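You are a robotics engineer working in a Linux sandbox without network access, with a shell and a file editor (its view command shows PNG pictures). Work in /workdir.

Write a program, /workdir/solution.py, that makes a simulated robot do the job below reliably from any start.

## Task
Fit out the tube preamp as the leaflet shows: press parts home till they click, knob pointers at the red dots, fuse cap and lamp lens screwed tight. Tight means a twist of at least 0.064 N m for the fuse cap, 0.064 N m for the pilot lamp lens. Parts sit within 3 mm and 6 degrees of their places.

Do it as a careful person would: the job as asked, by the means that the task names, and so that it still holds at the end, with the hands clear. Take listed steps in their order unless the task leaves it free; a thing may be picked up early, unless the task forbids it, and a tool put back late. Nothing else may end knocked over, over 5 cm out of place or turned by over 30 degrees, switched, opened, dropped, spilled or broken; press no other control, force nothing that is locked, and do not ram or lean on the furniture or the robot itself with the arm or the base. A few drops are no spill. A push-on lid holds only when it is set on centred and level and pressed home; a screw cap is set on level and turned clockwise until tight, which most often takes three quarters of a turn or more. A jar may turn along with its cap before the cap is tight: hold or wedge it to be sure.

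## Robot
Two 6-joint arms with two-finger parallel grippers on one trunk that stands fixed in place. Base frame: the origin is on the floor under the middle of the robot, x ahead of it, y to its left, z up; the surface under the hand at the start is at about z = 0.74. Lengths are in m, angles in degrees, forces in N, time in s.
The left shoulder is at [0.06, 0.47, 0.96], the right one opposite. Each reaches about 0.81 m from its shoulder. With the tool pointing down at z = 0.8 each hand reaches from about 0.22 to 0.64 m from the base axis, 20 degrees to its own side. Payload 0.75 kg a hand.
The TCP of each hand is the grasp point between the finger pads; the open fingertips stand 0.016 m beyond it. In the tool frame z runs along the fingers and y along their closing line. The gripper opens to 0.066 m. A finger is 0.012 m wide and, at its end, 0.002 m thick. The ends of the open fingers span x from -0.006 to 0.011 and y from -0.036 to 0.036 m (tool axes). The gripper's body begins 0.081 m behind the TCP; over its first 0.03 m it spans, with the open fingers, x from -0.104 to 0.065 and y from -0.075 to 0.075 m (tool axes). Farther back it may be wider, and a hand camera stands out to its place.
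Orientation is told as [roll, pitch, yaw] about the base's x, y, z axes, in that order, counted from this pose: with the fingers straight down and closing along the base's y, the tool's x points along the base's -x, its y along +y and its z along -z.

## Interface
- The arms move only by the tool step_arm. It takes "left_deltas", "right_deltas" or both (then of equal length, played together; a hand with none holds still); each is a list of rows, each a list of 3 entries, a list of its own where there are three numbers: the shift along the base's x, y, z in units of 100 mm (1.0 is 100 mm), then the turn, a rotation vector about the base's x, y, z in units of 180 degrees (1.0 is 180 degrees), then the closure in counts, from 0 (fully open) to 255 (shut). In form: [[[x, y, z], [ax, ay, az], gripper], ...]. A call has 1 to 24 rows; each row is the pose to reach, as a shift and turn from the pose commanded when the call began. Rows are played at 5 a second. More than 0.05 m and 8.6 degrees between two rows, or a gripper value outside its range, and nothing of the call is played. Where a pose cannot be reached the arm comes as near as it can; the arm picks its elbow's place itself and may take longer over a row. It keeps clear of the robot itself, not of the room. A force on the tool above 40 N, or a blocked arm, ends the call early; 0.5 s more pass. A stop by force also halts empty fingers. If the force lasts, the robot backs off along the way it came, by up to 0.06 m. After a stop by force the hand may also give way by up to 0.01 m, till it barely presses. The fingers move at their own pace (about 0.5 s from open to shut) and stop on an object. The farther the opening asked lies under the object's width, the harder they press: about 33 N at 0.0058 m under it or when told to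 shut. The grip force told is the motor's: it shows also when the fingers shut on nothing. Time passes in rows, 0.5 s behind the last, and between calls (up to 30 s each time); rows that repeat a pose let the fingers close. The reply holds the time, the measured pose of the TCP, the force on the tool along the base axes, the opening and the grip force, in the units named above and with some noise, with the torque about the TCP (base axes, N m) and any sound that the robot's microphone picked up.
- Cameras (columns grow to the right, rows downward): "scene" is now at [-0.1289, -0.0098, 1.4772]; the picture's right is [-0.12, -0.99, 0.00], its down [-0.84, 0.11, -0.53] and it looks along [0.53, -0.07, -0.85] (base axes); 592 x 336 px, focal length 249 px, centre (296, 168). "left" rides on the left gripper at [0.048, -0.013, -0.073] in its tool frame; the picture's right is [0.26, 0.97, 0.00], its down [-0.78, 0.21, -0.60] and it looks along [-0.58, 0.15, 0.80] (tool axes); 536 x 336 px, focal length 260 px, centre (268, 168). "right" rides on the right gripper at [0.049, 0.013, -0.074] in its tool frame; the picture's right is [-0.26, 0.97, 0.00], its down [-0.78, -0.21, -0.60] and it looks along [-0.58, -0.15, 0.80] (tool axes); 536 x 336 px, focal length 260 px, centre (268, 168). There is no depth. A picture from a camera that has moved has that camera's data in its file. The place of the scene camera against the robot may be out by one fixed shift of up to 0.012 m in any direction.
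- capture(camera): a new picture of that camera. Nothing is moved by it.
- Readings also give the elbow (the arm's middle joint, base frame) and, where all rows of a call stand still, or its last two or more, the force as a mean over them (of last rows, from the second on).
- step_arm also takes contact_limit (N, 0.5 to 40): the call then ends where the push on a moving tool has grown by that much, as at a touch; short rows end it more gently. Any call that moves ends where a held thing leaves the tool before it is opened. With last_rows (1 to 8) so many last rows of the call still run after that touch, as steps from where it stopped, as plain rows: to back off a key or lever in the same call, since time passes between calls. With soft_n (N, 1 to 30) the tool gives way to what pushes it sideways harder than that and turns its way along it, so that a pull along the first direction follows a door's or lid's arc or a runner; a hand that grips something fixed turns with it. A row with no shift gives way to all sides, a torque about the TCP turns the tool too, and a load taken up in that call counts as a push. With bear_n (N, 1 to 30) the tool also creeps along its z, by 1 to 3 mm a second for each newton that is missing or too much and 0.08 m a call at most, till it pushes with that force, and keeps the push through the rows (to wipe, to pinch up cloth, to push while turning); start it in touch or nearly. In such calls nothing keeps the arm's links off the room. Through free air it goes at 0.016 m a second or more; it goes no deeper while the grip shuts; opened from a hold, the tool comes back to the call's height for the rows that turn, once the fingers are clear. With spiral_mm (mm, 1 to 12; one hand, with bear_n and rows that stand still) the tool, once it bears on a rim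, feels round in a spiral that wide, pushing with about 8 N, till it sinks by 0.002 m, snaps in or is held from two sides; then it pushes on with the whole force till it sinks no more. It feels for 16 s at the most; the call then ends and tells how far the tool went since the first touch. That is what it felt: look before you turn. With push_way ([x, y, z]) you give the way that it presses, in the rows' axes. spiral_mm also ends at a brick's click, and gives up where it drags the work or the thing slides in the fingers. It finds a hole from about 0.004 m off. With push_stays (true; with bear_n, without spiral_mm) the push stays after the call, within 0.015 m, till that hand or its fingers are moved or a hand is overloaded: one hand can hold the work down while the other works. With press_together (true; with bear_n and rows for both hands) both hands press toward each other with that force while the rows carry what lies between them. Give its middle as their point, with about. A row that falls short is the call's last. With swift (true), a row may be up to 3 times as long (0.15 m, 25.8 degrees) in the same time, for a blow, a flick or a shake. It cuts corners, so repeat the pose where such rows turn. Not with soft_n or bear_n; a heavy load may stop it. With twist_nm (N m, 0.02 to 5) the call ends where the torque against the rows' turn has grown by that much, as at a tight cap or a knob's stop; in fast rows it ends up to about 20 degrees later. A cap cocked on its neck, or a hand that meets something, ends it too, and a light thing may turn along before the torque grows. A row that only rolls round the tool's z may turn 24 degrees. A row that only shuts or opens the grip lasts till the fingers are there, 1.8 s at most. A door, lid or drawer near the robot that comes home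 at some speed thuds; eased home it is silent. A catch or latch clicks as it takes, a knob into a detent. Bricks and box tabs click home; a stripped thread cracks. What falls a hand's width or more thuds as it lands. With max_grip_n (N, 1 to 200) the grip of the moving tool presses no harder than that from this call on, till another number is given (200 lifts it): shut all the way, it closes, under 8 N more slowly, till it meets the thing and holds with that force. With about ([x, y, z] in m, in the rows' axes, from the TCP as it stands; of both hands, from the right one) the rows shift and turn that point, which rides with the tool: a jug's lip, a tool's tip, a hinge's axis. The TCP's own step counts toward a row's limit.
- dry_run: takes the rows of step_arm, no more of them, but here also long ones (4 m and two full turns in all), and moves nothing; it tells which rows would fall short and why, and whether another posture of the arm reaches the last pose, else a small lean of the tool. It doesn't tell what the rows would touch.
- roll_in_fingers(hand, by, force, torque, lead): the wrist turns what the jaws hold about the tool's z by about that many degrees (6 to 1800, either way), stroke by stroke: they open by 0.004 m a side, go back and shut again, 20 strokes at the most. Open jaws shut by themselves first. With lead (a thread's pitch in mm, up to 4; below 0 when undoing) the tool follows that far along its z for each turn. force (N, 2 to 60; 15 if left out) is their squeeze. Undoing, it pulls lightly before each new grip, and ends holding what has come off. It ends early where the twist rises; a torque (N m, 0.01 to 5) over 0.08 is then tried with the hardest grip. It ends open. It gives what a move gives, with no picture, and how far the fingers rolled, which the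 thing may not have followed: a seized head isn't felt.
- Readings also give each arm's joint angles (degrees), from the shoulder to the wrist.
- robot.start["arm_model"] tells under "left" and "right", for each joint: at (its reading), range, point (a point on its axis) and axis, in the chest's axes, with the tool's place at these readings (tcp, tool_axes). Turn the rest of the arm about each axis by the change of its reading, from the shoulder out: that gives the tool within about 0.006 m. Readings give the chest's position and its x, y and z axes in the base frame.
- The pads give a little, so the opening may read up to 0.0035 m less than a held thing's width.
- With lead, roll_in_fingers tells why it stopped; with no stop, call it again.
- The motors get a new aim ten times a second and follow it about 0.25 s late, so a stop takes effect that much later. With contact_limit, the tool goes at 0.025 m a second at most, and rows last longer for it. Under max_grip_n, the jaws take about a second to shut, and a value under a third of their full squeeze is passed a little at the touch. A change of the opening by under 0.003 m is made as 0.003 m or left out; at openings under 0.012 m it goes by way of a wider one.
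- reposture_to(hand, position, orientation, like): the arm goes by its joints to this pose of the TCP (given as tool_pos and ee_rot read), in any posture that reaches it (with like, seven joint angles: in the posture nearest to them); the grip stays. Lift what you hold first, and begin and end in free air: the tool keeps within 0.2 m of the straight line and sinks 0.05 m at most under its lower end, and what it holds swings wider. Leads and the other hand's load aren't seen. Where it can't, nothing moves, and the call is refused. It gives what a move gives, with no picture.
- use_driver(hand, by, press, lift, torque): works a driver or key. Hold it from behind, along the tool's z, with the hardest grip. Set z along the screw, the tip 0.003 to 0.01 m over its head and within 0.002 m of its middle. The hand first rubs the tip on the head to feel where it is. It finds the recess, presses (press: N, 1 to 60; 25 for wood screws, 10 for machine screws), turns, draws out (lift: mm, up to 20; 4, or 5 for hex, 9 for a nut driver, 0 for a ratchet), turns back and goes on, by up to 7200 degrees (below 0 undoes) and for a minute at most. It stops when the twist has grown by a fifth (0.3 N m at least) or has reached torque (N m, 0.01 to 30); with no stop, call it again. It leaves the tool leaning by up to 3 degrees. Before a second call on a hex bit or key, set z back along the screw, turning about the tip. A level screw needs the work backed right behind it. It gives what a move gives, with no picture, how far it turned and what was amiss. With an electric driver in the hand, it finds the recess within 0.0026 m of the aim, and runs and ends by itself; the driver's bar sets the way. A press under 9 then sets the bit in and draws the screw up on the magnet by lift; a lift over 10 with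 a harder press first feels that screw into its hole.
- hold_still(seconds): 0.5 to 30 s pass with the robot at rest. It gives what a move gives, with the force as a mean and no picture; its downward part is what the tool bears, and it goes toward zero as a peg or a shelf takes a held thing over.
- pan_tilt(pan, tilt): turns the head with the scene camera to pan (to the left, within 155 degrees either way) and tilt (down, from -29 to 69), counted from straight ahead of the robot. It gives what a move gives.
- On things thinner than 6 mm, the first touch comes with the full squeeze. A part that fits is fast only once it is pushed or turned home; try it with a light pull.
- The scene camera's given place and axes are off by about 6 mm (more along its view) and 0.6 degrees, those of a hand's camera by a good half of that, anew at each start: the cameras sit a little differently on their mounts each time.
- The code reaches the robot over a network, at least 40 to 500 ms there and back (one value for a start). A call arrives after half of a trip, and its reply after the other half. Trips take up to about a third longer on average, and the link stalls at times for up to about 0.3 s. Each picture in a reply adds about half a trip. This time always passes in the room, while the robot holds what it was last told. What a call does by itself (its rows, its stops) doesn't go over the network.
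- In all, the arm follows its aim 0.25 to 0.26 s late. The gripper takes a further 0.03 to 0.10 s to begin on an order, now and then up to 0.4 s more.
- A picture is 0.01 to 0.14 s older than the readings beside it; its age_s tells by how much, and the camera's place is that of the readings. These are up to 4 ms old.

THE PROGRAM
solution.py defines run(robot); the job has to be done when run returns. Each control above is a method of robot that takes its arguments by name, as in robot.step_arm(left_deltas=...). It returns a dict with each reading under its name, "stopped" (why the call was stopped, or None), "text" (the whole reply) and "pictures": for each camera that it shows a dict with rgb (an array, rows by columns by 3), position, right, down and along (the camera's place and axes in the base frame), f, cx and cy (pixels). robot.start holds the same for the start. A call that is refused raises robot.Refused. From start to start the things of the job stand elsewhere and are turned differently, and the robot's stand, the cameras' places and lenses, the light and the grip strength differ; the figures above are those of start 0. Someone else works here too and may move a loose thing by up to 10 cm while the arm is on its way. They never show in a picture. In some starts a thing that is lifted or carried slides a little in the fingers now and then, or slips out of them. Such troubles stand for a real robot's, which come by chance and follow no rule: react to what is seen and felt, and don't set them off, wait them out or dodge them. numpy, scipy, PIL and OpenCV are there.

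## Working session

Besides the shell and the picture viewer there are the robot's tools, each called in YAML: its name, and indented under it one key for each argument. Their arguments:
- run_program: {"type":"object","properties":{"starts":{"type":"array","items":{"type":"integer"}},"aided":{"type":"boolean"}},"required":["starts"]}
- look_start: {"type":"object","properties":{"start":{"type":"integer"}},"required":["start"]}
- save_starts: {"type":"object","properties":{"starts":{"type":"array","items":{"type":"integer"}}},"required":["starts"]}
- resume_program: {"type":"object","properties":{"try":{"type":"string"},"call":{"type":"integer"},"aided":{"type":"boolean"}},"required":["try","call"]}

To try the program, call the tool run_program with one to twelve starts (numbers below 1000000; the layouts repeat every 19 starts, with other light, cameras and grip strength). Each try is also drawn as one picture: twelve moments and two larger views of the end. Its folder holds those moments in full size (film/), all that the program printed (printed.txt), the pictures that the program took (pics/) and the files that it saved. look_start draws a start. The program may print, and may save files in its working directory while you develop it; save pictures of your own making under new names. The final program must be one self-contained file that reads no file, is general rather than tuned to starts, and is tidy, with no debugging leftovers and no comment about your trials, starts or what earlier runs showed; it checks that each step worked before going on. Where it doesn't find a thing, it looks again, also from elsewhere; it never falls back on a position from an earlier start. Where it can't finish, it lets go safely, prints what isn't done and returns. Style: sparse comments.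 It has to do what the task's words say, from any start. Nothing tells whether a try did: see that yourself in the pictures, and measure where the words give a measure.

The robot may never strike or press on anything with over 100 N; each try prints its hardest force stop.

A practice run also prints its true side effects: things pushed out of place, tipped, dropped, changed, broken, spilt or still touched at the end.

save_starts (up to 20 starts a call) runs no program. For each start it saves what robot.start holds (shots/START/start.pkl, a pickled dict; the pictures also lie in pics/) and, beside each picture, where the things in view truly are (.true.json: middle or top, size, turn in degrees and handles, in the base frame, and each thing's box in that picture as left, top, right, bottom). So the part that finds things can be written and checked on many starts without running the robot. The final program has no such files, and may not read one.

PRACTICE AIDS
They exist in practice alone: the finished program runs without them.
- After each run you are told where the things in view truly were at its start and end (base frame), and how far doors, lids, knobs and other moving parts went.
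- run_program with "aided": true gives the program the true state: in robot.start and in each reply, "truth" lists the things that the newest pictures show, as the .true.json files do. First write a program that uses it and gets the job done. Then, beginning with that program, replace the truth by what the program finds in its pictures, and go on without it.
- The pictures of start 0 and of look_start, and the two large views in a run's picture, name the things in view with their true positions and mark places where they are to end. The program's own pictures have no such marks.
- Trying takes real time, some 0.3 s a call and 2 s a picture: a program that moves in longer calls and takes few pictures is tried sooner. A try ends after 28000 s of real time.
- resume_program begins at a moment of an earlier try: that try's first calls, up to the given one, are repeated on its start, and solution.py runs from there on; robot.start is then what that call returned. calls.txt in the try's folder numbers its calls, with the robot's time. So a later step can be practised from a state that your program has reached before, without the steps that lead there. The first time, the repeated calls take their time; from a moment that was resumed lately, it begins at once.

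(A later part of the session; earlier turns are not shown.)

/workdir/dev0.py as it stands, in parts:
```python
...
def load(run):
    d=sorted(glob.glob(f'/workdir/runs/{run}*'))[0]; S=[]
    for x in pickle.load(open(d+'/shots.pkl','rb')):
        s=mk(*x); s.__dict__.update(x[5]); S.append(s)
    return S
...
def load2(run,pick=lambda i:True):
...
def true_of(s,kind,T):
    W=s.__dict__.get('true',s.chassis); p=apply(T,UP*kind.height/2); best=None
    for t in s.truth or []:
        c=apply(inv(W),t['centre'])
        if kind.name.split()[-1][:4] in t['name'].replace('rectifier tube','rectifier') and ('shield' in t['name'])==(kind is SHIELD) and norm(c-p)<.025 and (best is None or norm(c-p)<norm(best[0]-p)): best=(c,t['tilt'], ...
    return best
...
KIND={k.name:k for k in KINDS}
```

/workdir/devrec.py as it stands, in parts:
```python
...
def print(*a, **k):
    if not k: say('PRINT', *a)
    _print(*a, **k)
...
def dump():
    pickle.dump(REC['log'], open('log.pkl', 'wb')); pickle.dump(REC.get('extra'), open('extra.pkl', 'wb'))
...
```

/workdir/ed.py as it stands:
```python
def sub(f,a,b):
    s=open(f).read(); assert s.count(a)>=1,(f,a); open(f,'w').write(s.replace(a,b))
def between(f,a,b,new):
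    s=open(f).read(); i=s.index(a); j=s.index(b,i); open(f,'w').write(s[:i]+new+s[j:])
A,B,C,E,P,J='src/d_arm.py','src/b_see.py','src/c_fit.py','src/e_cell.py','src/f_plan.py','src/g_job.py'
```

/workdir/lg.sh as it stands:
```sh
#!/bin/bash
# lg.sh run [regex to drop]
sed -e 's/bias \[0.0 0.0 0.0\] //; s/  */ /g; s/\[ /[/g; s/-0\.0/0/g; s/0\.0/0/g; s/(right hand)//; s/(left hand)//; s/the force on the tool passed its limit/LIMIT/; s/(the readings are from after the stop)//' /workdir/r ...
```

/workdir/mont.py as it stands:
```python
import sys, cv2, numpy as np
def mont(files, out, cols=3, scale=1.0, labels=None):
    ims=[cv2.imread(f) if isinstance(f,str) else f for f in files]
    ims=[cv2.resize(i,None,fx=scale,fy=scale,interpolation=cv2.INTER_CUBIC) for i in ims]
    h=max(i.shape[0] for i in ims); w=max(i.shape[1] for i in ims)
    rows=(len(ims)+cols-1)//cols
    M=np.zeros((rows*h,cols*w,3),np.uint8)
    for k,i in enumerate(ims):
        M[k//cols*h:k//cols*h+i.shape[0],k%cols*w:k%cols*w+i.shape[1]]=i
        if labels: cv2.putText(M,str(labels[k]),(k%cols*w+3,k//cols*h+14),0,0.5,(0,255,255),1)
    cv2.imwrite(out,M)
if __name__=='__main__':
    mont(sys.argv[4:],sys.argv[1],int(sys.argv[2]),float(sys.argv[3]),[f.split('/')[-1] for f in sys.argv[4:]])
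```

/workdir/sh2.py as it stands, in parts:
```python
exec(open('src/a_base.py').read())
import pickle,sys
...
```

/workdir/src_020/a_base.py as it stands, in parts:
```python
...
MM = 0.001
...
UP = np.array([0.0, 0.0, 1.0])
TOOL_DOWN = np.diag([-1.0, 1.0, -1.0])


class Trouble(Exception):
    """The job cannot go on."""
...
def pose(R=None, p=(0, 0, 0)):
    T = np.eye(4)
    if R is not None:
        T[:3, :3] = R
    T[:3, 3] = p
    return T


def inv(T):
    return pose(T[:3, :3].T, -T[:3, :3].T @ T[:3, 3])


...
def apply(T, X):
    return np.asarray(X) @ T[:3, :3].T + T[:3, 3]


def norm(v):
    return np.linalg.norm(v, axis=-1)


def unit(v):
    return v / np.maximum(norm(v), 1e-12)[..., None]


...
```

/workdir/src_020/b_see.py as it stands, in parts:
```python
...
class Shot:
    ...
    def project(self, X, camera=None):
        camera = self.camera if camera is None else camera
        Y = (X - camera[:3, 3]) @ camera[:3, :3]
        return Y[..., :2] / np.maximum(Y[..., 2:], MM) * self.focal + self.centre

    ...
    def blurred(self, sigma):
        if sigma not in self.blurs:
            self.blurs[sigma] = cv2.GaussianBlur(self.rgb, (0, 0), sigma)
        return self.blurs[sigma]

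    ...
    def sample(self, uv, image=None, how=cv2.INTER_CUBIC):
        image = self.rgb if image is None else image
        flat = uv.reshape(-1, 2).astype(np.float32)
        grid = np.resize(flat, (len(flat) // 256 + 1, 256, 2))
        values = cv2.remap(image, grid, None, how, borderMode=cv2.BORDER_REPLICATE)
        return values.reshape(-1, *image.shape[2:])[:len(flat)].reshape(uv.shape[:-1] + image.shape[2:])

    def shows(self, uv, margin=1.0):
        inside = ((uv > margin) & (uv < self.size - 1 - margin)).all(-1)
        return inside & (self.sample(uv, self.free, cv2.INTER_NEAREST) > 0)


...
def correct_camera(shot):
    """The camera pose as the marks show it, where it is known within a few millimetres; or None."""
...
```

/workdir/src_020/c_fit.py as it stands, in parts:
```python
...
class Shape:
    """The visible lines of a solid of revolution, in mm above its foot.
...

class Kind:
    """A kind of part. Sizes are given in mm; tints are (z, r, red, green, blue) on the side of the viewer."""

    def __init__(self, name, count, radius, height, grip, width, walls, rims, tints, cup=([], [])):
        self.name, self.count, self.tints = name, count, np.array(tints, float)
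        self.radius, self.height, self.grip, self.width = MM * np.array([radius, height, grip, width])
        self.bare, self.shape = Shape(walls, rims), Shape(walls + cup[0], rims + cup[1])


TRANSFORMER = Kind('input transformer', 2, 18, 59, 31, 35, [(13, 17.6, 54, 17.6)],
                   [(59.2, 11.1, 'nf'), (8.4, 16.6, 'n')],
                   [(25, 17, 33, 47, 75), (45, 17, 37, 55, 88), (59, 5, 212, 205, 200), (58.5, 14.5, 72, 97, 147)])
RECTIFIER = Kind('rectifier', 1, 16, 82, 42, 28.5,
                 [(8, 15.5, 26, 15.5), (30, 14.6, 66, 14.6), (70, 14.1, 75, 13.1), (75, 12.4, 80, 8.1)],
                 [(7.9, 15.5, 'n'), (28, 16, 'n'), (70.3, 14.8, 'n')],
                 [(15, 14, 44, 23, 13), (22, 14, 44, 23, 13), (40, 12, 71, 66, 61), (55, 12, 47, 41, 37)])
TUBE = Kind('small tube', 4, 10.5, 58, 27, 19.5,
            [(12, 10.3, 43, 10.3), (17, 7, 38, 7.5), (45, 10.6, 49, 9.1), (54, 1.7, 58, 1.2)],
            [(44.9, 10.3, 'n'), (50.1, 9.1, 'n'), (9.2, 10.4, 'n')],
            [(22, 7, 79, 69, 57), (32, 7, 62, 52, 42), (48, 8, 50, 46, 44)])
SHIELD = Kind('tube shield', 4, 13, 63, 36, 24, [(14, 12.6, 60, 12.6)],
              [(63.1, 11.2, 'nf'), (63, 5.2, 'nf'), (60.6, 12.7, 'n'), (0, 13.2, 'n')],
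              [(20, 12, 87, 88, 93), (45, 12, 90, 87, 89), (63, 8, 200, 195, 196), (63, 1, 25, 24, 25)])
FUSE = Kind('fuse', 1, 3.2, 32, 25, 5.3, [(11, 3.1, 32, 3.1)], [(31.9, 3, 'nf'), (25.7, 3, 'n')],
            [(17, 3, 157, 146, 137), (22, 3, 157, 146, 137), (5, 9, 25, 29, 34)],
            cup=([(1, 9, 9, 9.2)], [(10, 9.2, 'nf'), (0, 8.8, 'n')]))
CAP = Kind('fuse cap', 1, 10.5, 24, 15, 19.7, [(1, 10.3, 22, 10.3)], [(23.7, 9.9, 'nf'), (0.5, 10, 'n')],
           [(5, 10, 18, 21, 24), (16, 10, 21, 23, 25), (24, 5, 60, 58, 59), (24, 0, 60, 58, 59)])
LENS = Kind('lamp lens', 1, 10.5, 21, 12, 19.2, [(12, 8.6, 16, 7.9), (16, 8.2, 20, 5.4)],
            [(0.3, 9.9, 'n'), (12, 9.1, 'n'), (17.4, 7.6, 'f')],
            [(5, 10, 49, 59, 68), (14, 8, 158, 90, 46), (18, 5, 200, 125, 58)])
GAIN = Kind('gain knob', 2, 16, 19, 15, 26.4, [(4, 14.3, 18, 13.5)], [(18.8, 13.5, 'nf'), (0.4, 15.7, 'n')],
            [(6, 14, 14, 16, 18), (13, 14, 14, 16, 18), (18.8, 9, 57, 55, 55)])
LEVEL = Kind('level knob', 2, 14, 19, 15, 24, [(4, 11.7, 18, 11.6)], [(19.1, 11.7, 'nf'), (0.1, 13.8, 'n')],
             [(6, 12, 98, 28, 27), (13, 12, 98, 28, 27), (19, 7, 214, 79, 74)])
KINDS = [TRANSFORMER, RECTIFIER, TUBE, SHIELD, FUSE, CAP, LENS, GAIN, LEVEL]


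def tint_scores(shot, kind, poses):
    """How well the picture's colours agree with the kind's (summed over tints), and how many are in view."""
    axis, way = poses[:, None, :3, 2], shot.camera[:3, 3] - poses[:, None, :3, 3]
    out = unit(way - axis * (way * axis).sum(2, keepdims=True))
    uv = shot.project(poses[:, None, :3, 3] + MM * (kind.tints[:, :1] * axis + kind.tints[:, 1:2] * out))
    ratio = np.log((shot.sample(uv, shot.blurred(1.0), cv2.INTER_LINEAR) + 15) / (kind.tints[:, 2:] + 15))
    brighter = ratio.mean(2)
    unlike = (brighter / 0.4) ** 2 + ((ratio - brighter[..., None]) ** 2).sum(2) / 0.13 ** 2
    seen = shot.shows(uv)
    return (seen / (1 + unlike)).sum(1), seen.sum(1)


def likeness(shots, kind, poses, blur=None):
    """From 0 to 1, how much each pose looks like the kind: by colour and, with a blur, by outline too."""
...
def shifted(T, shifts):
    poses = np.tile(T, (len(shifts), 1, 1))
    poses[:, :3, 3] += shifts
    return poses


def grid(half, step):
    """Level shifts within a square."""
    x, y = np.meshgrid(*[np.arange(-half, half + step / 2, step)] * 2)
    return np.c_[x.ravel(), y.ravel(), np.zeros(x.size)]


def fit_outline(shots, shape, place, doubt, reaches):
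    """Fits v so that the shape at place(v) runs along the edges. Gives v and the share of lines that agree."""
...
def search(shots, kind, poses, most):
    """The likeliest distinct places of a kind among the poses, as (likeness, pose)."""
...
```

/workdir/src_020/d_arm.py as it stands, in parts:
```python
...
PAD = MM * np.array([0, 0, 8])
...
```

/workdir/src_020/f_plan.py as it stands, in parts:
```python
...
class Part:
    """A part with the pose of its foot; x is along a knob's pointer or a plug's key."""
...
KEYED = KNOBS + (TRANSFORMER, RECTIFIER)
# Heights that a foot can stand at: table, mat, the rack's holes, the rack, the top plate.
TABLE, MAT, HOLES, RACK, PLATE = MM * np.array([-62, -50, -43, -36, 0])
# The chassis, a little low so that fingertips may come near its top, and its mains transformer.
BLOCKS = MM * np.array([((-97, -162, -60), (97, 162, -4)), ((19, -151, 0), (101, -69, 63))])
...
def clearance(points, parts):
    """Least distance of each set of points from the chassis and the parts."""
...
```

```bash
cd /workdir && grep -h "found" runs/020_*/log.txt runs/019_*/log.txt | python3 -c "
import sys,re,numpy as np,collections
D=collections.defaultdict(list)
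for l in sys.stdin:
    m=re.search(r'found (\S+) (.*?) \[(.*?)\]',l)
    if m: D[m[2]].append((float(m[1]),*np.array(m[3].split(),float)))
np.set_printoptions(precision=2,suppress=True,linewidth=200)
for k,v in D.items():
    v=np.array(v); o=np.argsort(v[:,0]); print('%-18s %3d'%(k,len(v)),'med %.2f'%np.median(v[:,0]),' '.join('%.2f@%d,%d,%d'%tuple(x) for x in v[o[:5]]))
"; for n in 22 25 27 28; do ./lg.sh 020_start$n zzz 140 | grep -B3 -A6 -E "knob .*(no longer|10.8 8.8)" | grep -v wall | head -12; echo; done
```

```text
input transformer   43 med 0.71 0.58@102,302,-43 0.60@103,226,-43 0.61@89,230,-43 0.61@89,231,-43 0.63@90,306,-43
rectifier           55 med 0.52 0.41@154,268,-43 0.45@153,268,-43 0.45@152,269,-43 0.46@167,264,-43 0.46@153,268,-43
small tube          80 med 0.47 0.38@-40,301,-43 0.39@-40,236,-43 0.40@-42,234,-43 0.41@-41,235,-43 0.42@21,236,-43
tube shield         80 med 0.59 0.34@335,179,-50 0.35@310,190,-50 0.49@149,-276,-50 0.50@150,-274,-50 0.51@150,-275,-50
fuse cap            20 med 0.62 0.58@14,-335,-50 0.59@16,-335,-50 0.59@14,-335,-50 0.59@15,-335,-50 0.60@15,-334,-50
level knob          42 med 0.59 0.54@-51,-275,-50 0.55@14,-275,-50 0.55@12,-275,-50 0.55@-49,-276,-50 0.56@13,-275,-50
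gain knob           41 med 0.51 0.39@-246,-24,-62 0.42@-51,-213,-50 0.42@-50,-214,-50 0.43@-48,-215,-50 0.43@-51,-213,-50
lamp lens           20 med 0.56 0.52@89,-337,-50 0.53@89,-334,-50 0.54@89,-334,-50 0.54@90,-336,-50 0.54@88,-334,-50
fuse                21 med 0.52 0.48@-49,-336,-50 0.49@-48,-336,-50 0.49@-50,-334,-50 0.50@-49,-335,-50 0.50@-49,-335,-50
1500 knob LEVEL1: relay right [-50 -274 -27] h40 t0 [-185 -50 -39] h40 t0
1502 knob LEVEL1:pre locate 00 00 [-0.1 0.5 0.3] yaw -0 
1502 knob LEVEL1:pre PRINT LEVEL 1: a level knob is no longer where it was
1519 knob LEVEL1:stock found 0.60 level knob [-10 -330 -50]
1519 knob LEVEL1:stock relay right [-10 -330 -27] h40 t0 [-185 -50 -39] h51 t0
1525 knob LEVEL1:pre locate 0.49 0.84 [-0.9 0.3 0.4] yaw -11 | err [-1.4 0.2 0.9] yaw -11 tilt 0
1528 knob LEVEL1:at locate 0.49 0.89 [-0.2 0 0.5] yaw -11 | err [-1.6 0.2 1.4] yaw -11 tilt 0
1528 knob LEVEL1:at grasp error [-1.5 -1.2 -0.4]

1176 knob LEVEL2: move right [12 -277 -27] h50 t16 [-63 -32 26] h50 t16
1183 knob LEVEL2:pre locate 02 00 [-0.4 0.7 -0.1] yaw 0 
1183 knob LEVEL2:pre PRINT LEVEL 2: a level knob is no longer where it was
1198 knob LEVEL2:stock found 0.60 level knob [67.0 -257.0 -50]
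1198 knob LEVEL2:stock move right [66 -259 -27] h50 t16 [-63 -32 26] h50 t16
1202 knob LEVEL2:pre locate 0.54 0.79 [0 -1.2 0.9] yaw 0 | err [-1.0 -0.2 1.4] yaw 1 tilt 0
1204 knob LEVEL2:at locate 0.43 0.83 [0 0 0.2] yaw -0 | err [-0.9 -0.3 1.6] yaw 1 tilt 0
1204 knob LEVEL2:at grasp error [-1.0 -1.3 -3.3]

1147 cap FUSE:screw DONE
1147 knob GAIN1: relay right [-49 -217 -27] h40 t4 [-185 -50 -39] h41 t4
1154 knob GAIN1:pre locate 0.49 0.68 [10.8 8.8 0.8] yaw -1 | err [-9.2 -6.2 -0.7] yaw -2 tilt 3
1154 knob GAIN1: relay right [-39 -209 -26] h50 t8 [-186 -51 -39] h51 t8
1159 knob GAIN1:pre locate 0.49 0.84 [13.1 7.5 -0.4] yaw -1 | err [-0.1 -0.7 0.9] yaw -2 tilt 0
1159 knob GAIN1: relay right [-28 -202 -27] h30 t24 [-188 -52 -40] h31 t24
1162 knob GAIN1:pre locate 0.44 0.75 [0.1 0.8 0] yaw -2 | err [-0.1 0.1 0.9] yaw -2 tilt 0

1209 knob GAIN1: move left [-183 -48 -39] h-40 t0 [-62 128 26] h-41 t0
1212 knob GAIN1:pre locate 05 00 [0.3 0.4 0.6] yaw 1 
1212 knob GAIN1:pre PRINT GAIN 1: a gain knob is no longer where it was
1231 knob GAIN1:stock found 0.39 gain knob [-246.2 -24.5 -62.0]
1231 knob GAIN1:stock move left [-246 -25 -39] h-30 t0 [-62 128 26] h-39 t0
1235 knob GAIN1:pre locate 0.37 0.63 [-0.6 0 0.5] yaw 8 | err [0.5 -0.8 1.0] yaw 7 tilt 0
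1238 knob GAIN1:at locate 0.27 0.80 [0.1 0.1 -0.4] yaw 8 | err [0.6 -0.8 0.6] yaw 7 tilt 0
1238 knob GAIN1:at grasp error [-0.8 -1.2 1.1]
```

```bash
cd /workdir && cat > cache20.py <<'E'
from dev0 import *
from multiprocessing import Pool
def one(run):
    S=load2(run); out={}; bias=np.eye(4); prev=None
    for s in S:
        if s.tag=='' : continue
        c=correct_camera(s)
        if s.tag in('pre','stock','press') or (s.tag=='high' and prev=='shut'): bias=np.eye(4)
        if c is not None: bias=c@inv(s.camera)
        out[s.k]=bias; prev=s.tag; s.blurs={}
    pickle.dump(out,open(f'runs/{run}/bias.pkl','wb')); return run
if __name__=='__main__':
    with Pool(2) as p: print(p.map(one,[os.path.basename(r) for r in glob.glob(f'runs/{sys.argv[1]}_*')],1))
E
cat >> dev0.py <<'E'
def runs(n): return sorted((os.path.basename(r) for r in glob.glob(f'/workdir/runs/{n}_*')),key=lambda r:int(r.split('start')[1]))
def load3(run,pick=lambda i:True):
    """shots with the camera corrected as the job did"""
    B=pickle.load(open(f'/workdir/runs/{run}/bias.pkl','rb')); S=load2(run+'/'[:0],pick)
    for s in S:
        s.bias=B.get(s.k,np.eye(4)); s.camera=s.bias@s.model; s.hand=s.bias@s.tool
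    return S
E
sed -i "s#d=sorted(glob.glob(f'/workdir/runs/{run}\*'))\[0\]; S=\[\]#d=sorted(glob.glob(f'/workdir/runs/{run}*'),key=len)[0]; S=[]#" dev0.py; time python3 cache20.py 020
```

```text
['020_start4', '020_start21', '020_start1', '020_start30', '020_start28', '020_start24', '020_start26', '020_start27', '020_start25', '020_start22', '020_start29', '020_start31']
real	0m31.620s
user	0m56.096s
sys	0m3.575s
```

```bash
cd /workdir && cat > t24.py <<'E'
from dev0 import *
import collections
D=collections.defaultdict(list)
def samples(shot,kind,T):
    axis=T[:3,2]; way=shot.camera[:3,3]-T[:3,3]; out=unit(way-axis*(way@axis))
    uv=shot.project(T[:3,3]+MM*(kind.tints[:,:1]*axis+kind.tints[:,1:2]*out))
    v=shot.sample(uv,shot.blurred(1.0),cv2.INTER_LINEAR); v[~shot.shows(uv)]=np.nan; return v
for run in runs('020'):
    S=load3(run,lambda m:m['tag'] in('pre','at','shut','stock'))
    for i,s in enumerate(S):
        if s.tag in('pre','at'):
            nx=next((x for x in S[i+1:i+5] if x.tag=='shut'),None)
            if nx is None or nx.step!=s.step or nx.t-s.t>14: continue
            p=[p for p in nx.parts if p[3]][0]; k=KIND[p[0]]
            D[k.name,s.tag+('T' if p[1][2,3]<-.056 else '')].append(samples(s,k,p[1]))
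        if s.tag=='stock':
            nx=next((x for x in S[i+1:i+6] if x.tag=='pre'),None)
            if nx is None: continue
            for p in nx.parts:
                if not p[2] and p[1][1,3]*(1 if s.side=='left' else -1)>.1: D[p[0],'stock'].append(samples(s,KIND[p[0]],p[1]))
pickle.dump(D,open('tints.pkl','wb'))
import warnings; warnings.simplefilter('ignore')
for k in KINDS:
    print(k.name,k.tints[:,2:].astype(int).tolist())
    for tag in('stock','pre','at','preT','atT'):
        if (k.name,tag) in D:
            v=np.array(D[k.name,tag]); L=np.log(v+15).mean(2)
            print('   %-5s %3d'%(tag,len(v)),' | '.join('%s s%.2f'%(np.nan_to_num(np.nanmedian(v[:,i],0)).astype(int),np.nanstd(L[:,i])) for i in range(v.shape[1])))
E
python3 t24.py
```

```text
input transformer [[33, 47, 75], [37, 55, 88], [212, 205, 200], [72, 97, 147]]
   stock 362 [36 48 70] s0.17 | [37 53 82] s0.15 | [208 204 198] s0.11 | [ 62  87 144] s0.16
   pre    25 [49 56 80] s0.07 | [47 63 98] s0.06 | [211 199 190] s0.07 | [ 51  76 131] s0.08
   at     26 [36 49 77] s0.07 | [39 55 91] s0.10 | [151 141 133] s0.35 | [ 42  62 103] s0.42
rectifier [[44, 23, 13], [44, 23, 13], [71, 66, 61], [47, 41, 37]]
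   stock 183 [44 23 12] s0.47 | [51 28 16] s0.27 | [88 80 72] s0.14 | [57 51 45] s0.20
   pre    10 [0 0 0] snan | [0 0 0] snan | [0 0 0] snan | [56 48 42] s0.10
   at     11 [41 19  9] s0.55 | [47 23 10] s0.27 | [48 42 37] s0.12 | [43 37 36] s0.11
small tube [[79, 69, 57], [62, 52, 42], [50, 46, 44]]
   stock 724 [81 68 55] s0.22 | [61 51 40] s0.23 | [96 79 62] s0.34
   pre    48 [111  91  74] s0.09 | [86 73 59] s0.15 | [101  83  70] s0.12
   at     57 [80 69 58] s0.10 | [70 60 54] s0.16 | [69 52 39] s0.68
tube shield [[87, 88, 93], [90, 87, 89], [200, 195, 196], [25, 24, 25]]
   stock 242 [75 79 83] s0.21 | [77 77 80] s0.10 | [186 181 182] s0.21 | [23 21 21] s0.55
   pre    47 [76 82 90] s0.06 | [79 83 90] s0.06 | [185 180 183] s0.15 | [5 5 6] s0.20
   at     64 [75 79 84] s0.08 | [82 80 83] s0.08 | [176 167 168] s0.30 | [10  9 10] s0.39
   preT   45 [142 108  78] s0.07 | [147 112  81] s0.07 | [218 212 210] s0.08 | [21 13  6] s0.14
   atT    54 [141 108  79] s0.09 | [141 108  75] s0.08 | [215 208 205] s0.12 | [12  7  4] s0.18
fuse [[157, 146, 137], [157, 146, 137], [25, 29, 34]]
   stock  48 [137 127 118] s0.21 | [148 138 132] s0.20 | [25 28 32] s0.27
   pre    12 [141 130 122] s0.08 | [172 159 149] s0.05 | [24 26 29] s0.07
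   at     12 [150 144 134] s0.11 | [159 151 140] s0.10 | [19 21 22] s0.09
fuse cap [[18, 21, 24], [21, 23, 25], [60, 58, 59], [60, 58, 59]]
   stock  48 [15 18 21] s0.19 | [18 19 20] s0.16 | [70 64 63] s0.29 | [65 59 59] s0.20
   pre    12 [22 25 28] s0.06 | [28 30 34] s0.08 | [53 49 50] s0.16 | [65 63 65] s0.13
   at     15 [17 19 21] s0.07 | [20 22 24] s0.08 | [30 27 27] s0.16 | [51 49 48] s0.24
lamp lens [[49, 59, 68], [158, 90, 46], [200, 125, 58]]
   stock  48 [48 56 63] s0.08 | [159  95  45] s0.10 | [213 132  53] s0.14
   pre    12 [42 48 55] s0.05 | [167  96  45] s0.05 | [222 139  45] s0.05
   at     15 [47 54 62] s0.07 | [170  92  32] s0.05 | [196 112  37] s0.11
   preT    2 [104  78  52] s0.08 | [182 108  48] s0.09 | [228 153  56] s0.06
   atT     2 [104  78  53] s0.10 | [177  98  35] s0.14 | [222 149  71] s0.06
gain knob [[14, 16, 18], [14, 16, 18], [57, 55, 55]]
   stock 100 [11 11 12] s0.11 | [13 13 14] s0.12 | [56 53 53] s0.11
   pre    26 [14 15 16] s0.16 | [17 17 20] s0.14 | [40 36 36] s0.22
   at     26 [11 11 12] s0.12 | [13 13 15] s0.13 | [27 25 25] s0.38
   preT   15 [31 24 19] s0.08 | [39 29 21] s0.09 | [36 32 31] s0.23
   atT    17 [30 22 16] s0.08 | [38 28 19] s0.08 | [21 19 19] s0.08
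level knob [[98, 28, 27], [98, 28, 27], [214, 79, 74]]
   stock 108 [98 25 22] s0.11 | [92 24 22] s0.12 | [203  72  67] s0.15
   pre    24 [97 24 21] s0.09 | [100  28  26] s0.08 | [176  54  49] s0.08
   at     29 [92 23 20] s0.11 | [101  26  24] s0.11 | [140  50  45] s0.17
   preT   12 [126  33  26] s0.08 | [130  37  28] s0.07 | [186  55  48] s0.09
   atT    13 [118  32  23] s0.05 | [132  37  27] s0.06 | [157  44  36] s0.07
```

```bash
cd /workdir && python3 - <<'E'
from ed import *
between(C,'class Kind:','KINDS = ','''class Kind:
    """A kind of part, with its sizes in mm.

    Tints are (z, r, red, green, blue, gloss) on the side of the viewer; a glossy one takes on the table's colour.
    """

    def __init__(self, name, count, radius, height, grip, width, walls, rims, tints, cup=([], [])):
        self.name, self.count, self.tints = name, count, np.array(tints, float)
        self.radius, self.height, self.grip, self.width = MM * np.array([radius, height, grip, width])
        self.bare, self.shape = Shape(walls, rims), Shape(walls + cup[0], rims + cup[1])


TRANSFORMER = Kind('input transformer', 2, 18, 59, 31, 35, [(13, 17.6, 54, 17.6)],
                   [(59.2, 11.1, 'nf'), (8.4, 16.6, 'n')],
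                   [(25, 17, 37, 49, 74, 0), (45, 17, 39, 55, 88, 0), (59, 5, 200, 194, 188, 0),
                    (58.5, 14.5, 57, 81, 135, 0)])
RECTIFIER = Kind('rectifier', 1, 16, 82, 44, 28.5,
                 [(8, 15.5, 26, 15.5), (30, 14.6, 66, 14.6), (70, 14.1, 75, 13.1), (75, 12.4, 80, 8.1)],
                 [(7.9, 15.5, 'n'), (28, 16, 'n'), (70.3, 14.8, 'n')],
                 [(15, 14, 44, 23, 12, 0), (22, 14, 49, 26, 14, 0), (40, 12, 73, 66, 60, 0), (55, 12, 53, 47, 42, 0)])
TUBE = Kind('small tube', 4, 10.5, 58, 27, 19.5,
            [(12, 10.3, 43, 10.3), (17, 7, 38, 7.5), (45, 10.6, 49, 9.1), (54, 1.7, 58, 1.2)],
            [(44.9, 10.3, 'n'), (50.1, 9.1, 'n'), (9.2, 10.4, 'n')],
            [(22, 7, 85, 72, 58, 0), (32, 7, 66, 55, 44, 0), (48, 8, 92, 76, 60, 0)])
SHIELD = Kind('tube shield', 4, 13, 63, 36, 24, [(14, 12.6, 60, 12.6)],
              [(63.1, 11.2, 'nf'), (63, 5.2, 'nf'), (60.6, 12.7, 'n'), (0, 13.2, 'n')],
              [(20, 12, 76, 80, 85, 1), (45, 12, 79, 80, 83, 1), (63, 8, 190, 185, 186, 0.3), (63, 1, 15, 14, 14, 0)])
FUSE = Kind('fuse', 1, 3.2, 32, 25, 5.3, [(11, 3.1, 32, 3.1)], [(31.9, 3, 'nf'), (25.7, 3, 'n')],
            [(17, 3, 142, 133, 123, 0), (22, 3, 156, 146, 138, 0), (5, 9, 24, 27, 30, 0.2)],
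            cup=([(1, 9, 9, 9.2)], [(10, 9.2, 'nf'), (0, 8.8, 'n')]))
CAP = Kind('fuse cap', 1, 10.5, 24, 15, 19.7, [(1, 10.3, 22, 10.3)], [(23.7, 9.9, 'nf'), (0.5, 10, 'n')],
           [(5, 10, 17, 20, 23, 0.3), (16, 10, 20, 22, 24, 0.3), (24, 5, 58, 54, 54, 0), (24, 0, 61, 57, 57, 0)])
LENS = Kind('lamp lens', 1, 10.5, 21, 12, 19.2, [(12, 8.6, 16, 7.9), (16, 8.2, 20, 5.4)],
            [(0.3, 9.9, 'n'), (12, 9.1, 'n'), (17.4, 7.6, 'f')],
            [(5, 10, 47, 54, 61, 0.9), (14, 8, 164, 95, 42, 0.2), (18, 5, 211, 130, 48, 0.3)])
GAIN = Kind('gain knob', 2, 16, 19, 15, 26.4, [(4, 14.3, 18, 13.5)], [(18.8, 13.5, 'nf'), (0.4, 15.7, 'n')],
            [(6, 14, 12, 12, 14, 0.3), (13, 14, 14, 14, 16, 0.4), (18.8, 9, 45, 42, 42, 0)])
LEVEL = Kind('level knob', 2, 14, 19, 15, 24, [(4, 11.7, 18, 11.6)], [(19.1, 11.7, 'nf'), (0.1, 13.8, 'n')],
             [(6, 12, 97, 24, 22, 0.4), (13, 12, 96, 25, 23, 0.45), (19, 7, 188, 64, 58, 0)])
''')
sub(C,'''    ratio = np.log((shot.sample(uv, shot.blurred(1.0), cv2.INTER_LINEAR) + 15) / (kind.tints[:, 2:] + 15))
''','''    tints = kind.tints[:, 2:5] + (poses[:, None, 2:3, 3] < TABLE + 6 * MM) * kind.tints[:, 5:] * [64, 28, 0]
    ratio = np.log((shot.sample(uv, shot.blurred(1.0), cv2.INTER_LINEAR) + 15) / (tints + 15))
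''')
sub(P,"""# Heights that a foot can stand at: table, mat, the rack's holes, the rack, the top plate.
TABLE, MAT, HOLES, RACK, PLATE = MM * np.array([-62, -50, -43, -36, 0])
""","")
sub('src/a_base.py',"TOOL_DOWN = np.diag([-1.0, 1.0, -1.0])\n","""TOOL_DOWN = np.diag([-1.0, 1.0, -1.0])
# Heights that a part can stand at, from the top of the chassis: table, mat, the rack's holes, the rack, that top.
TABLE, MAT, HOLES, RACK, PLATE = MM * np.array([-62, -50, -43, -36, 0])
""")
E
cat > t25.py <<'E'
from dev0 import *
import collections
from multiprocessing import Pool
def locate(shot,kind,P,span,earlier=()):
    def refine(T):
        shift,share=fit_outline([*earlier,shot],kind.shape,lambda v:pose(None,v)@T,[2*MM]*3,(6,4,3,2))
        T=pose(None,shift)@T
        return share,likeness([shot],kind,T[None],1.5)[0],norm((T-P)[:3,3])/MM,T
    o=[refine(P)]
    for _,rough in search([shot],kind,shifted(P,grid(span,1.5*MM)),1): o.append(refine(rough))
    return o
def one(run):
    S=load3(run,lambda m:m['tag'] in('pre','at','shut')); out=[]; rng=np.random.default_rng(0)
    for i,s in enumerate(S):
        if s.tag!='pre': continue
        pad=apply(s.tool,PAD); loose=[p for p in s.parts if not p[2]]
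        p=min(loose,key=lambda p:norm(p[1][:2,3]-pad[:2])); k=KIND[p[0]]
        tr=true_of(s,k,p[1]); tr=None if tr is None else tr[0]
        f=lambda o:[(a,b,c,np.nan if tr is None else norm((apply(T,UP*k.height/2)-tr)[:2])/MM) for a,b,c,T in o]
        out.append((run,s.t,k.name,'true',f(locate(s,k,p[1],21*MM))))
        parts=[Part(KIND[x[0]],x[1]) for x in s.parts]
        for _ in range(6):
            a=rng.uniform(0,6.28); P=pose(None,(k.radius+.03)*np.array([np.cos(a),np.sin(a),0]))@p[1]
            if clearance(apply(P,[UP*.012]),parts)>k.radius+.012 and s.shows(s.project(apply(P,[UP*k.height*.8])),15).all():
                out.append((run,s.t,k.name,'null',f(locate(s,k,P,21*MM)))); break
        a=rng.uniform(0,6.28); P=pose(None,rng.uniform(.007,.02)*np.array([np.cos(a),np.sin(a),0]))@p[1]
        out.append((run,s.t,k.name,'off',f(locate(s,k,P,21*MM))))
        s.blurs={}
    return out
if __name__=='__main__':
    with Pool(2) as p: R=sum(p.map(one,runs('020'),1),[])
    pickle.dump(R,open('loc.pkl','wb'))
E
time python3 t25.py; cat > t26.py <<'E'
import pickle,numpy as np,collections,sys
np.set_printoptions(precision=2,suppress=True,linewidth=220)
R=pickle.load(open('loc.pkl','rb'))
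for w in (0,.004,.01):
    D=collections.defaultdict(list)
    for run,t,k,what,o in R:
        D[k,what].append(max(o,key=lambda f:f[0]+f[1]-w*f[2]))
    print('w',w)
    for k in dict.fromkeys(k for k,_ in D):
        T,N,O=[np.array(D[k,x]).reshape(-1,4) for x in('true','null','off')]
        print('%-17s'%k,'true',np.sort(T[:,0]+T[:,1])[:4],'bad',(T[:,3]>4.5).sum(),'null',len(N),np.sort(N[:,0]+N[:,1])[::-1][:5],'off bad %d/%d'%((O[:,3]>4.5).sum(),len(O)),np.sort((O[:,0]+O[:,1])[O[:,3]>4.5])[::-1][:4])
E
python3 t26.py
```

```text
w 0
rectifier         true [0.17 0.62 0.64 0.67] bad 7 null 48 [0.94 0.85 0.85 0.8  0.78] off bad 13/48 [1.13 0.99 0.97 0.96]
input transformer true [1.25 1.26 1.31 1.33] bad 0 null 12 [0.59 0.34 0.23 0.23 0.22] off bad 0/25 []
small tube        true [1.14 1.14 1.16 1.16] bad 0 null 45 [0.94 0.69 0.64 0.62 0.57] off bad 2/48 [0.87 0.75]
tube shield       true [0.96 0.98 0.99 1.  ] bad 2 null 91 [0.73 0.68 0.66 0.64 0.63] off bad 2/95 [1.12 0.97]
fuse              true [1.28 1.28 1.29 1.3 ] bad 0 null 12 [0.22 0.21 0.14 0.13 0.11] off bad 0/12 []
lamp lens         true [0.96 1.07 1.07 1.07] bad 0 null 14 [0.24 0.19 0.16 0.16 0.15] off bad 0/14 []
fuse cap          true [1.25 1.27 1.34 1.36] bad 0 null 12 [0.23 0.15 0.15 0.15 0.12] off bad 0/12 []
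gain knob         true [0.06 1.03 1.03 1.06] bad 0 null 30 [0.52 0.48 0.39 0.22 0.16] off bad 0/42 []
level knob        true [0.   0.01 1.22 1.24] bad 0 null 38 [0.19 0.18 0.16 0.16 0.15] off bad 0/38 []
w 0.004
rectifier         true [0.17 0.62 0.64 0.67] bad 7 null 48 [0.94 0.85 0.85 0.8  0.78] off bad 13/48 [1.13 0.99 0.97 0.96]
input transformer true [1.25 1.26 1.31 1.33] bad 0 null 12 [0.59 0.34 0.23 0.23 0.22] off bad 0/25 []
small tube        true [1.14 1.14 1.16 1.16] bad 0 null 45 [0.94 0.69 0.64 0.62 0.57] off bad 2/48 [0.87 0.75]
tube shield       true [0.96 0.98 0.99 1.  ] bad 2 null 91 [0.73 0.68 0.66 0.64 0.63] off bad 2/95 [1.12 0.97]
fuse              true [1.28 1.28 1.29 1.3 ] bad 0 null 12 [0.22 0.21 0.14 0.13 0.11] off bad 0/12 []
lamp lens         true [0.96 1.07 1.07 1.07] bad 0 null 14 [0.24 0.19 0.16 0.16 0.15] off bad 0/14 []
fuse cap          true [1.25 1.27 1.34 1.36] bad 0 null 12 [0.23 0.15 0.15 0.15 0.12] off bad 0/12 []
gain knob         true [0.06 1.03 1.03 1.06] bad 0 null 30 [0.52 0.48 0.39 0.22 0.16] off bad 0/42 []
level knob        true [0.   0.01 1.22 1.24] bad 0 null 38 [0.19 0.18 0.16 0.16 0.15] off bad 0/38 []
w 0.01
rectifier         true [0.17 0.62 0.64 0.67] bad 7 null 48 [0.94 0.85 0.85 0.78 0.76] off bad 13/48 [1.13 0.99 0.97 0.96]
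input transformer true [1.25 1.26 1.31 1.33] bad 0 null 12 [0.59 0.34 0.23 0.23 0.22] off bad 0/25 []
small tube        true [1.14 1.14 1.16 1.16] bad 0 null 45 [0.94 0.69 0.64 0.62 0.57] off bad 2/48 [0.87 0.75]
tube shield       true [0.96 0.98 0.99 1.  ] bad 2 null 91 [0.73 0.68 0.64 0.63 0.6 ] off bad 2/95 [1.12 0.97]
fuse              true [1.28 1.28 1.29 1.3 ] bad 0 null 12 [0.22 0.21 0.14 0.13 0.11] off bad 0/12 []
lamp lens         true [0.96 1.07 1.07 1.07] bad 0 null 14 [0.24 0.19 0.16 0.16 0.15] off bad 0/14 []
fuse cap          true [1.25 1.27 1.34 1.36] bad 0 null 12 [0.23 0.15 0.15 0.15 0.12] off bad 0/12 []
gain knob         true [0.06 1.03 1.03 1.06] bad 0 null 30 [0.52 0.48 0.39 0.22 0.16] off bad 0/42 []
level knob        true [0.   0.01 1.22 1.24] bad 0 null 38 [0.19 0.18 0.16 0.16 0.15] off bad 0/38 []
real	0m21.127s
user	0m36.568s
sys	0m3.516s
```

```bash
cd /workdir && grep -H "inspect" runs/020_*/log.txt | grep -E "trans|recti" | sed -E 's/runs.020_start([0-9]+).log.txt: *[0-9]+ (\w+) (\w+):.*err .* yaw (\S+) tilt.*/\1 \3 \4/' | awk '{a[$1" "$2]=$3} END{for(k in a) printf "%s:%s  ", k, a[k]; print ""}'; ./lg.sh 020_start30 "wall" 150 | grep "INPUT1"
```

```text
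30 INPUT1:4  1 RECTIF:-3  4 INPUT1:-0  30 INPUT2:-1  26 RECTIF:-4  25 RECTIF:0  24 RECTIF:0  4 INPUT2:-3  29 INPUT1:0  28 INPUT1:2  27 INPUT1:0  29 INPUT2:0  28 INPUT2:-1  27 INPUT2:0  31 RECTIF:0  21 RECTIF:1  1 INPUT1:0  26 INPUT1:0  25 INPUT1:1  24 INPUT1:0  1 INPUT2:-1  26 INPUT2:0  25 INPUT2:1  24 INPUT2:-2  30 RECTIF:0  4 RECTIF:-0  31 INPUT1:1  31 INPUT2:0  29 RECTIF:0  28 RECTIF:0  22 INPUT1:1  21 INPUT1:0  22 INPUT2:0  21 INPUT2:0  
 154 trans INPUT1: move left [89 231 -4] h-40 t12 [61 116 40] h-40 t12
 158 trans INPUT1:pre locate 0.56 0.85 [-0.2 0.4 1.0] yaw 0 | err [-0.2 0.4 1.5] yaw 0 tilt 0
 161 trans INPUT1:at locate 0.50 0.80 [-0.1 0 -0.2] yaw 0 | err [-0.3 0.4 1.3] yaw 0 tilt 0
 161 trans INPUT1:at grasp error [-1.4 -0.3 -0.2]
 163 trans INPUT1:shut width 34.7
 163 trans INPUT1:shut load 0.84 moved [0 0 0] tilt 0 yaw -0 | err [-0.2 0.2 0.4] yaw 0 tilt 0
 168 trans INPUT1:high load 0.59 moved [0 0 0] tilt 1 yaw -0 bias [-0.1 -0.2 0.1] | err [-0.3 0.9 1.5] yaw 0 tilt 1
 168 trans INPUT1:down from [-2.1 -0.2 22.0]
 172 trans INPUT1:down lowered [2.9 0.4 9.7] tilt 1.1 F [-15.4 8.1 9.9]
 173 trans INPUT1:down nudged [3.7 0.2 7.9] F [16.2 -8.5 10.8]
 175 trans INPUT1:high load 0.58 moved [0 0 0.9] tilt 0 yaw 0 bias [-0.2 -0.5 0.5] | err [-0.7 0.3 1.8] yaw 1 tilt 1
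 175 trans INPUT1:down from [4.5 1.3 20.3]
 178 trans INPUT1:down lowered [2.4 -1.5 10.2] tilt 0 F [-9.4 4.3 10.1]
 179 trans INPUT1:down nudged [2.7 -1.6 8.2] F [14.7 -8.0 10.1]
 181 trans INPUT1:high load 0.59 moved [0 0 0] tilt 0 yaw -0 bias [-0.2 -0.3 0.3] | err [-1.1 -0.1 1.3] yaw 0 tilt 0
 181 trans INPUT1:down from [2.7 -2.1 20.8]
 184 trans INPUT1:down lowered [3.4 -1.3 10] tilt 0.6 F [7.3 -3.2 11.1]
 185 trans INPUT1:down nudged [3.4 -1.3 8.1] F [9.3 -4.9 9.5]
 202 trans INPUT1:down >> the left tool went since the first touch: [0002, 0003, 0018]
 202 trans INPUT1:down load 0.57 moved [0.2 -1.7 -0.4] tilt 0 yaw -1 bias [-0.2 -0.3 0.3] | err [-1.1 0.5 1.8] yaw 3 tilt 1
 202 trans INPUT1:down entered [3.0 -1.6 8.3] F [20 -11.6 7.8]
 206 trans INPUT1:high load 0.60 moved [0 0 0] tilt 0 yaw -1 bias [-0.2 -0.3 0.3] | err [-1.2 0.5 1.5] yaw 3 tilt 1
 206 trans INPUT1:down from [2.8 -2.8 28.0]
 209 trans INPUT1:down lowered [0.9 -0.2 9.4] tilt 1.1 F [-20.2 11.3 9.7]
 211 trans INPUT1:down nudged [-0.5 -0.1 3.6] F [5.7 -3.0 4.3]
 211 trans INPUT1:down load 0.61 moved [0.3 -0.4 2.5] tilt 4 yaw 0 bias [-0.1 -0.2 0.1] | err [-0.9 1.1 1.1] yaw 4 tilt 4
 211 trans INPUT1:down entered [-1.6 1.3 3.7] F [5.7 -3.0 4.3]
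 214 trans INPUT1:after inspect 0.63 [-0.6 0.5 1.8] yaw 0 | err [-0.6 0.5 0.3] yaw 4 tilt 0
 217 trans INPUT1:press goal left [63 114 77] h-30 t12
 222 trans INPUT1:press touch [1.1 -0.3 3.7] [-5.8 3.4 2.6]
 224 trans INPUT1:press push 8 [63.3 114.7 78.4] [1.5 -0.2 9.7]
 226 trans INPUT1:press >> heard: snap
 226 trans INPUT1:press push 14 [63.5 115.0 77.3] [-1.4 1.6 16.8]
 226 trans INPUT1:press pressed [0.2 0.7 0.1] [-1.4 1.6 16.8]
 230 trans INPUT1:after inspect 0.66 [-0.2 -0.4 0.7] yaw 0 | err [-0.2 -0.4 0.2] yaw 4 tilt 0
 230 trans INPUT1:after DONE
```

```bash
cd /workdir && for r in runs/020_* runs/019_*; do grep -h -A3 "since the first touch" $r/log.txt | grep -E "entered|first touch" | sed -E 's/ +/ /g; s/the (left|right) tool went since the first touch//; s/F \[.*//' | paste - - | sed -E 's/\t.*entered/ ->/' | cut -c1-120 | sed "s/^/${r##*start} /"; done
```

```text
1  211 tube V4:down >> : [-0.0041, 0.0032, -0.0058] / stopped in row 2 (left hand): sank;= -> [ 0.8 -0.7 2.5] 
1  749 lens POWER:down >> : [0.0001, -0.0006, -0.0039] / stopped in row 2 (right hand): sank;= -> [-3.4 -2.8 5.8] 
1  780 lens POWER:down >> : [-0.0032, -0.001, -0.0033] / stopped in row 2 (right hand): sank;= -> [-3.3 -2.7 5.3] 
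1 1378 knob GAIN2:down >> : [-0.0002, 0.0006, -0.0003] -> [ 1.8 3.6 10.8] 
1 1415 knob GAIN2:down >> : [-0.0004, 0.0001, -0.0002] -> [ 1.8 2.8 10.7] 
1 1452 knob GAIN2:down >> : [-0.0005, 0.0002, -0.0002] -> [ 2.1 3.0 10.7] 
21  350 trans INPUT1:down >> : [-0.0026, 0.0002, -0.0053] / stopped in row 2 (left hand): sank;= -> [-0.6 0.2 2.5] 
22  439 trans INPUT2:down >> : [-0.0041, 0.0029, -0.0059] / stopped in row 2 (left hand): sank;= -> [-0.3 0.5 1.8] 
22 1084 lens POWER:down >> : [-0.0024, -0.0001, -0.0037] -> [-1.1 -0.5 4.1] 
24  645 lens POWER:down >> : [-0.0034, -0.0031, -0.0035] / stopped in row 2 (right hand): sank;= -> [-2.7 -1.7 5.2] 
24  678 lens POWER:down >> : [-0.0028, -0.0022, -0.0033] / stopped in row 2 (right hand): sank;= -> [-1.8 -0.9 4.4] 
24 1174 knob GAIN2:down >> : [-0.0045, -0.0036, -0.0085] / stopped in row 2 (right hand): sank;= -> [-2.0 -1.4 3.4] 
25 1070 knob GAIN1:down >> : [-0.0012, 0.0009, -0.0077] / stopped in row 2 (left hand): sank;= -> [-1.3 0.7 2.1] 
26 1446 knob GAIN1:down >> : [-0.0017, 0.0014, -0.0048] / stopped in row 2 (left hand): sank;= -> [-2.3 2.1 2.8] 
27 1008 cap FUSE:down >> : [-0.002, -0.0021, -0.0047] / stopped in row 2 (right hand): sank;= -> [-0.7 -0.6 3.0] 
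27 1223 knob GAIN1:down >> : [-0.0021, 0.0006, -0.007] / stopped in row 2 (left hand): sank;= -> [ 0.4 -0.4 3.4] 
28 1453 knob LEVEL2:down >> : [-0.0011, -0.0015, -0.0062] / stopped in row 2 (right hand): sank;= -> [0.6 1.8 4.7] 
29  239 tube V3:down >> : [0.0022, 0.0003, 0.0] -> [ 6.3 -4.3 6.7] 
30  202 trans INPUT1:down >> : [-0.0002, -0.0003, -0.0018] -> [ 3.0 -1.6 8.3] 
30  274 tube V4:down >> : [-0.0008, -0.0017, -0.006] / stopped in row 2 (left hand): sank;= -> [0.4 0.1 1.1] 
30  388 tube V1:down >> : [-0.0034, 0.002, -0.0059] / stopped in row 2 (left hand): sank;= -> [-0.0 -0.7 1.9] 
4  121 recti RECTIF:down >> : [-0.0027, 0.0035, -0.0054] / stopped in row 2 (left hand): sank;= -> [-1.1 2.0 2.7] 
4  228 tube V4:down >> : [-0.0041, 0.003, -0.0059] / stopped in row 2 (left hand): sank;= -> [-0.9 0.2 2.0] 
4  828 lens POWER:down >> : [-0.0023, 0.0006, -0.0009] -> [0.6 3.0 7.6] 
4  863 lens POWER:down >> : [0.0004, -0.0005, -0.0002] -> [2.1 1.4 7.6] 
4  900 lens POWER:down >> : [0.0012, -0.0016, -0.0002] -> [ 3.7 -0.1 7.4] 
```

```bash
cd /workdir && ./lg.sh 020_start1 "wall|from" 150 | grep "GAIN2" | head -50 | cut -c16-
```

```text
: move right [15 -218 -28] h50 t28 [-64 17 25] h49 t28
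:pre locate 0.47 0.73 [-1.1 0.4 0] yaw -0 | err [2.9 0.4 0.5] yaw 0 tilt 0
:at locate 0.50 0.87 [-0.1 -0.1 0.1] yaw -1 | err [2.8 0.3 0.6] yaw 0 tilt 0
:at grasp error [-1.2 0.7 -2.4]
:shut width 26.6
:shut load 0.82 moved [-0.6 -0.3 0.4] tilt 1 yaw 2 | err [2.5 0.4 0.2] yaw 1 tilt 1
:high load 0.83 moved [0 0 0] tilt 1 yaw 1 bias [-0.2 -0.4 0.2] | err [-0.9 -1.1 1.0] yaw 0 tilt 1
:down lowered [1.0 1.4 11.6] tilt 1.1 F [-10.4 -14.4 13.5]
:down nudged [1.1 1.6 9.5] F [-10.8 -14.1 7.6]
:high load 0.72 moved [0.4 -0.5 9.7] tilt 9 yaw 1 bias [-0.1 -0.5 0] | err [-1.1 -1.6 1.5] yaw 2 tilt 10
:down lowered [2.2 3.9 12.9] tilt 1.3 F [-7.3 -10 11.3]
:down nudged [2.4 4.2 10.9] F [-0.4 0.2 7.5]
:high load 0.72 moved [0 0 0] tilt 2 yaw -0 bias [-0.3 -0.6 -0.1] | err [-1.6 -1.6 0.4] yaw 0 tilt 0
:down lowered [2.7 2.9 12.7] tilt 1.1 F [-4.9 -6.3 9.6]
:down nudged [3.0 3.3 10.7] F [6.1 8.1 9.1]
:down >> the right tool went since the first touch: [0002, 0006, 0003]
:down load 0.68 moved [0.2 -0.2 2.6] tilt 1 yaw -1 bias [-0.6 -0.5 -0.4] | err [-2.0 -1.3 1.3] yaw 0 tilt 2
:down entered [1.8 3.6 10.8] F [5.9 9.5 7.8]
:high load 0.69 moved [0 0 0] tilt 1 yaw -0 bias [-0.2 -0.6 0.1] | err [-1.5 -1.2 0.6] yaw 0 tilt 2
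:down lowered [2.1 2.2 13.1] tilt 0.8 F [-9.6 -12.0 9.3]
:down nudged [2.3 2.4 11.2] F [8.4 10.6 6.2]
:high load 0.68 moved [0 0 0] tilt 1 yaw -0 bias [-0.2 -0.5 -0.2] | err [-1.9 -1.8 1.0] yaw 0 tilt 1
:down lowered [1.5 3.6 12.9] tilt 0.7 F [-1.6 -1.9 8.7]
:down nudged [1.5 3.6 10.8] F [7.8 10.3 6.4]
:high load 0.70 moved [0 0 0] tilt 1 yaw 0 bias [-0.1 -0.7 -0.1] | err [-1.7 -1.4 0.8] yaw 1 tilt 1
:down lowered [2.7 2.4 12.6] tilt 0.6 F [-7.5 -9.4 8.9]
:down nudged [2.9 2.5 10.6] F [7.1 10.7 7.6]
:down >> the right tool went since the first touch: [0004, 0001, 0002]
:down load 0.67 moved [0.1 0 1.4] tilt 1 yaw -1 bias [-0.4 -0.9 -0.1] | err [-2.0 -1.2 1.2] yaw 0 tilt 2
:down entered [1.8 2.8 10.7] F [-5.5 -8.1 8.2]
:high load 0.68 moved [0 0 0] tilt 1 yaw -0 bias [-0.3 -0.5 -0.2] | err [-1.2 -1.8 0.3] yaw 0 tilt 2
:down lowered [2.5 2.4 12.5] tilt 0.7 F [-9.5 -13.1 10]
:down nudged [2.6 2.5 10.5] F [6.7 10.9 6.8]
:high load 0.67 moved [0 0 0] tilt 1 yaw -0 bias [-0.3 -0.8 -0.2] | err [-1.4 -1.9 0.8] yaw 0 tilt 1
:down lowered [1.0 3.6 12.7] tilt 0.5 F [-9.0 -12.5 9.1]
:down nudged [1.1 3.8 10.7] F [3.6 5.8 6.8]
:high load 0.69 moved [0 0 0] tilt 0 yaw 0 bias [-0.4 -0.7 -0.2] | err [-2.0 -1.3 1.1] yaw 1 tilt 1
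:down lowered [2.6 2.6 12.6] tilt 0.2 F [-7.6 -10.9 10.1]
:down nudged [2.9 2.9 10.5] F [5.7 8.2 7.3]
:down >> the right tool went since the first touch: [0005, 0002, 0002]
:down load 0.63 moved [0.1 -0.2 1.7] tilt 1 yaw -0 bias [-0.5 -0.7 0] | err [-1.8 -1.9 1.2] yaw 0 tilt 2
:down entered [2.1 3.0 10.7] F [-2.4 -3.9 7.6]
:high load 0.66 moved [0 0 0] tilt 1 yaw -0 bias [-0.3 -0.8 -0.3] | err [-1.9 -2.2 0.8] yaw 0 tilt 2
:high PRINT GAIN 2: the gain knob does not go in
:high load 0.63 moved [0 0 0] tilt 1 yaw 7 | err [0.3 -1.3 1.6] yaw 7 tilt 2
:down lowered [1.6 2.5 5.7] tilt 0.1 F [-3.8 -3.4 8.6]
: move left [-185 -146 -39] h-40 t12 [-63 21 26] h-46 t12
:pre locate 0.31 0.68 [-1.5 2.6 1.3] yaw 8 | err [0.1 0.1 1.8] yaw 8 tilt 0
:at locate 0.24 0.86 [0.1 0.1 -0.3] yaw 8 | err [0.3 0.2 1.5] yaw 8 tilt 0
:at grasp error [-0.3 -0.1 0.5]
```

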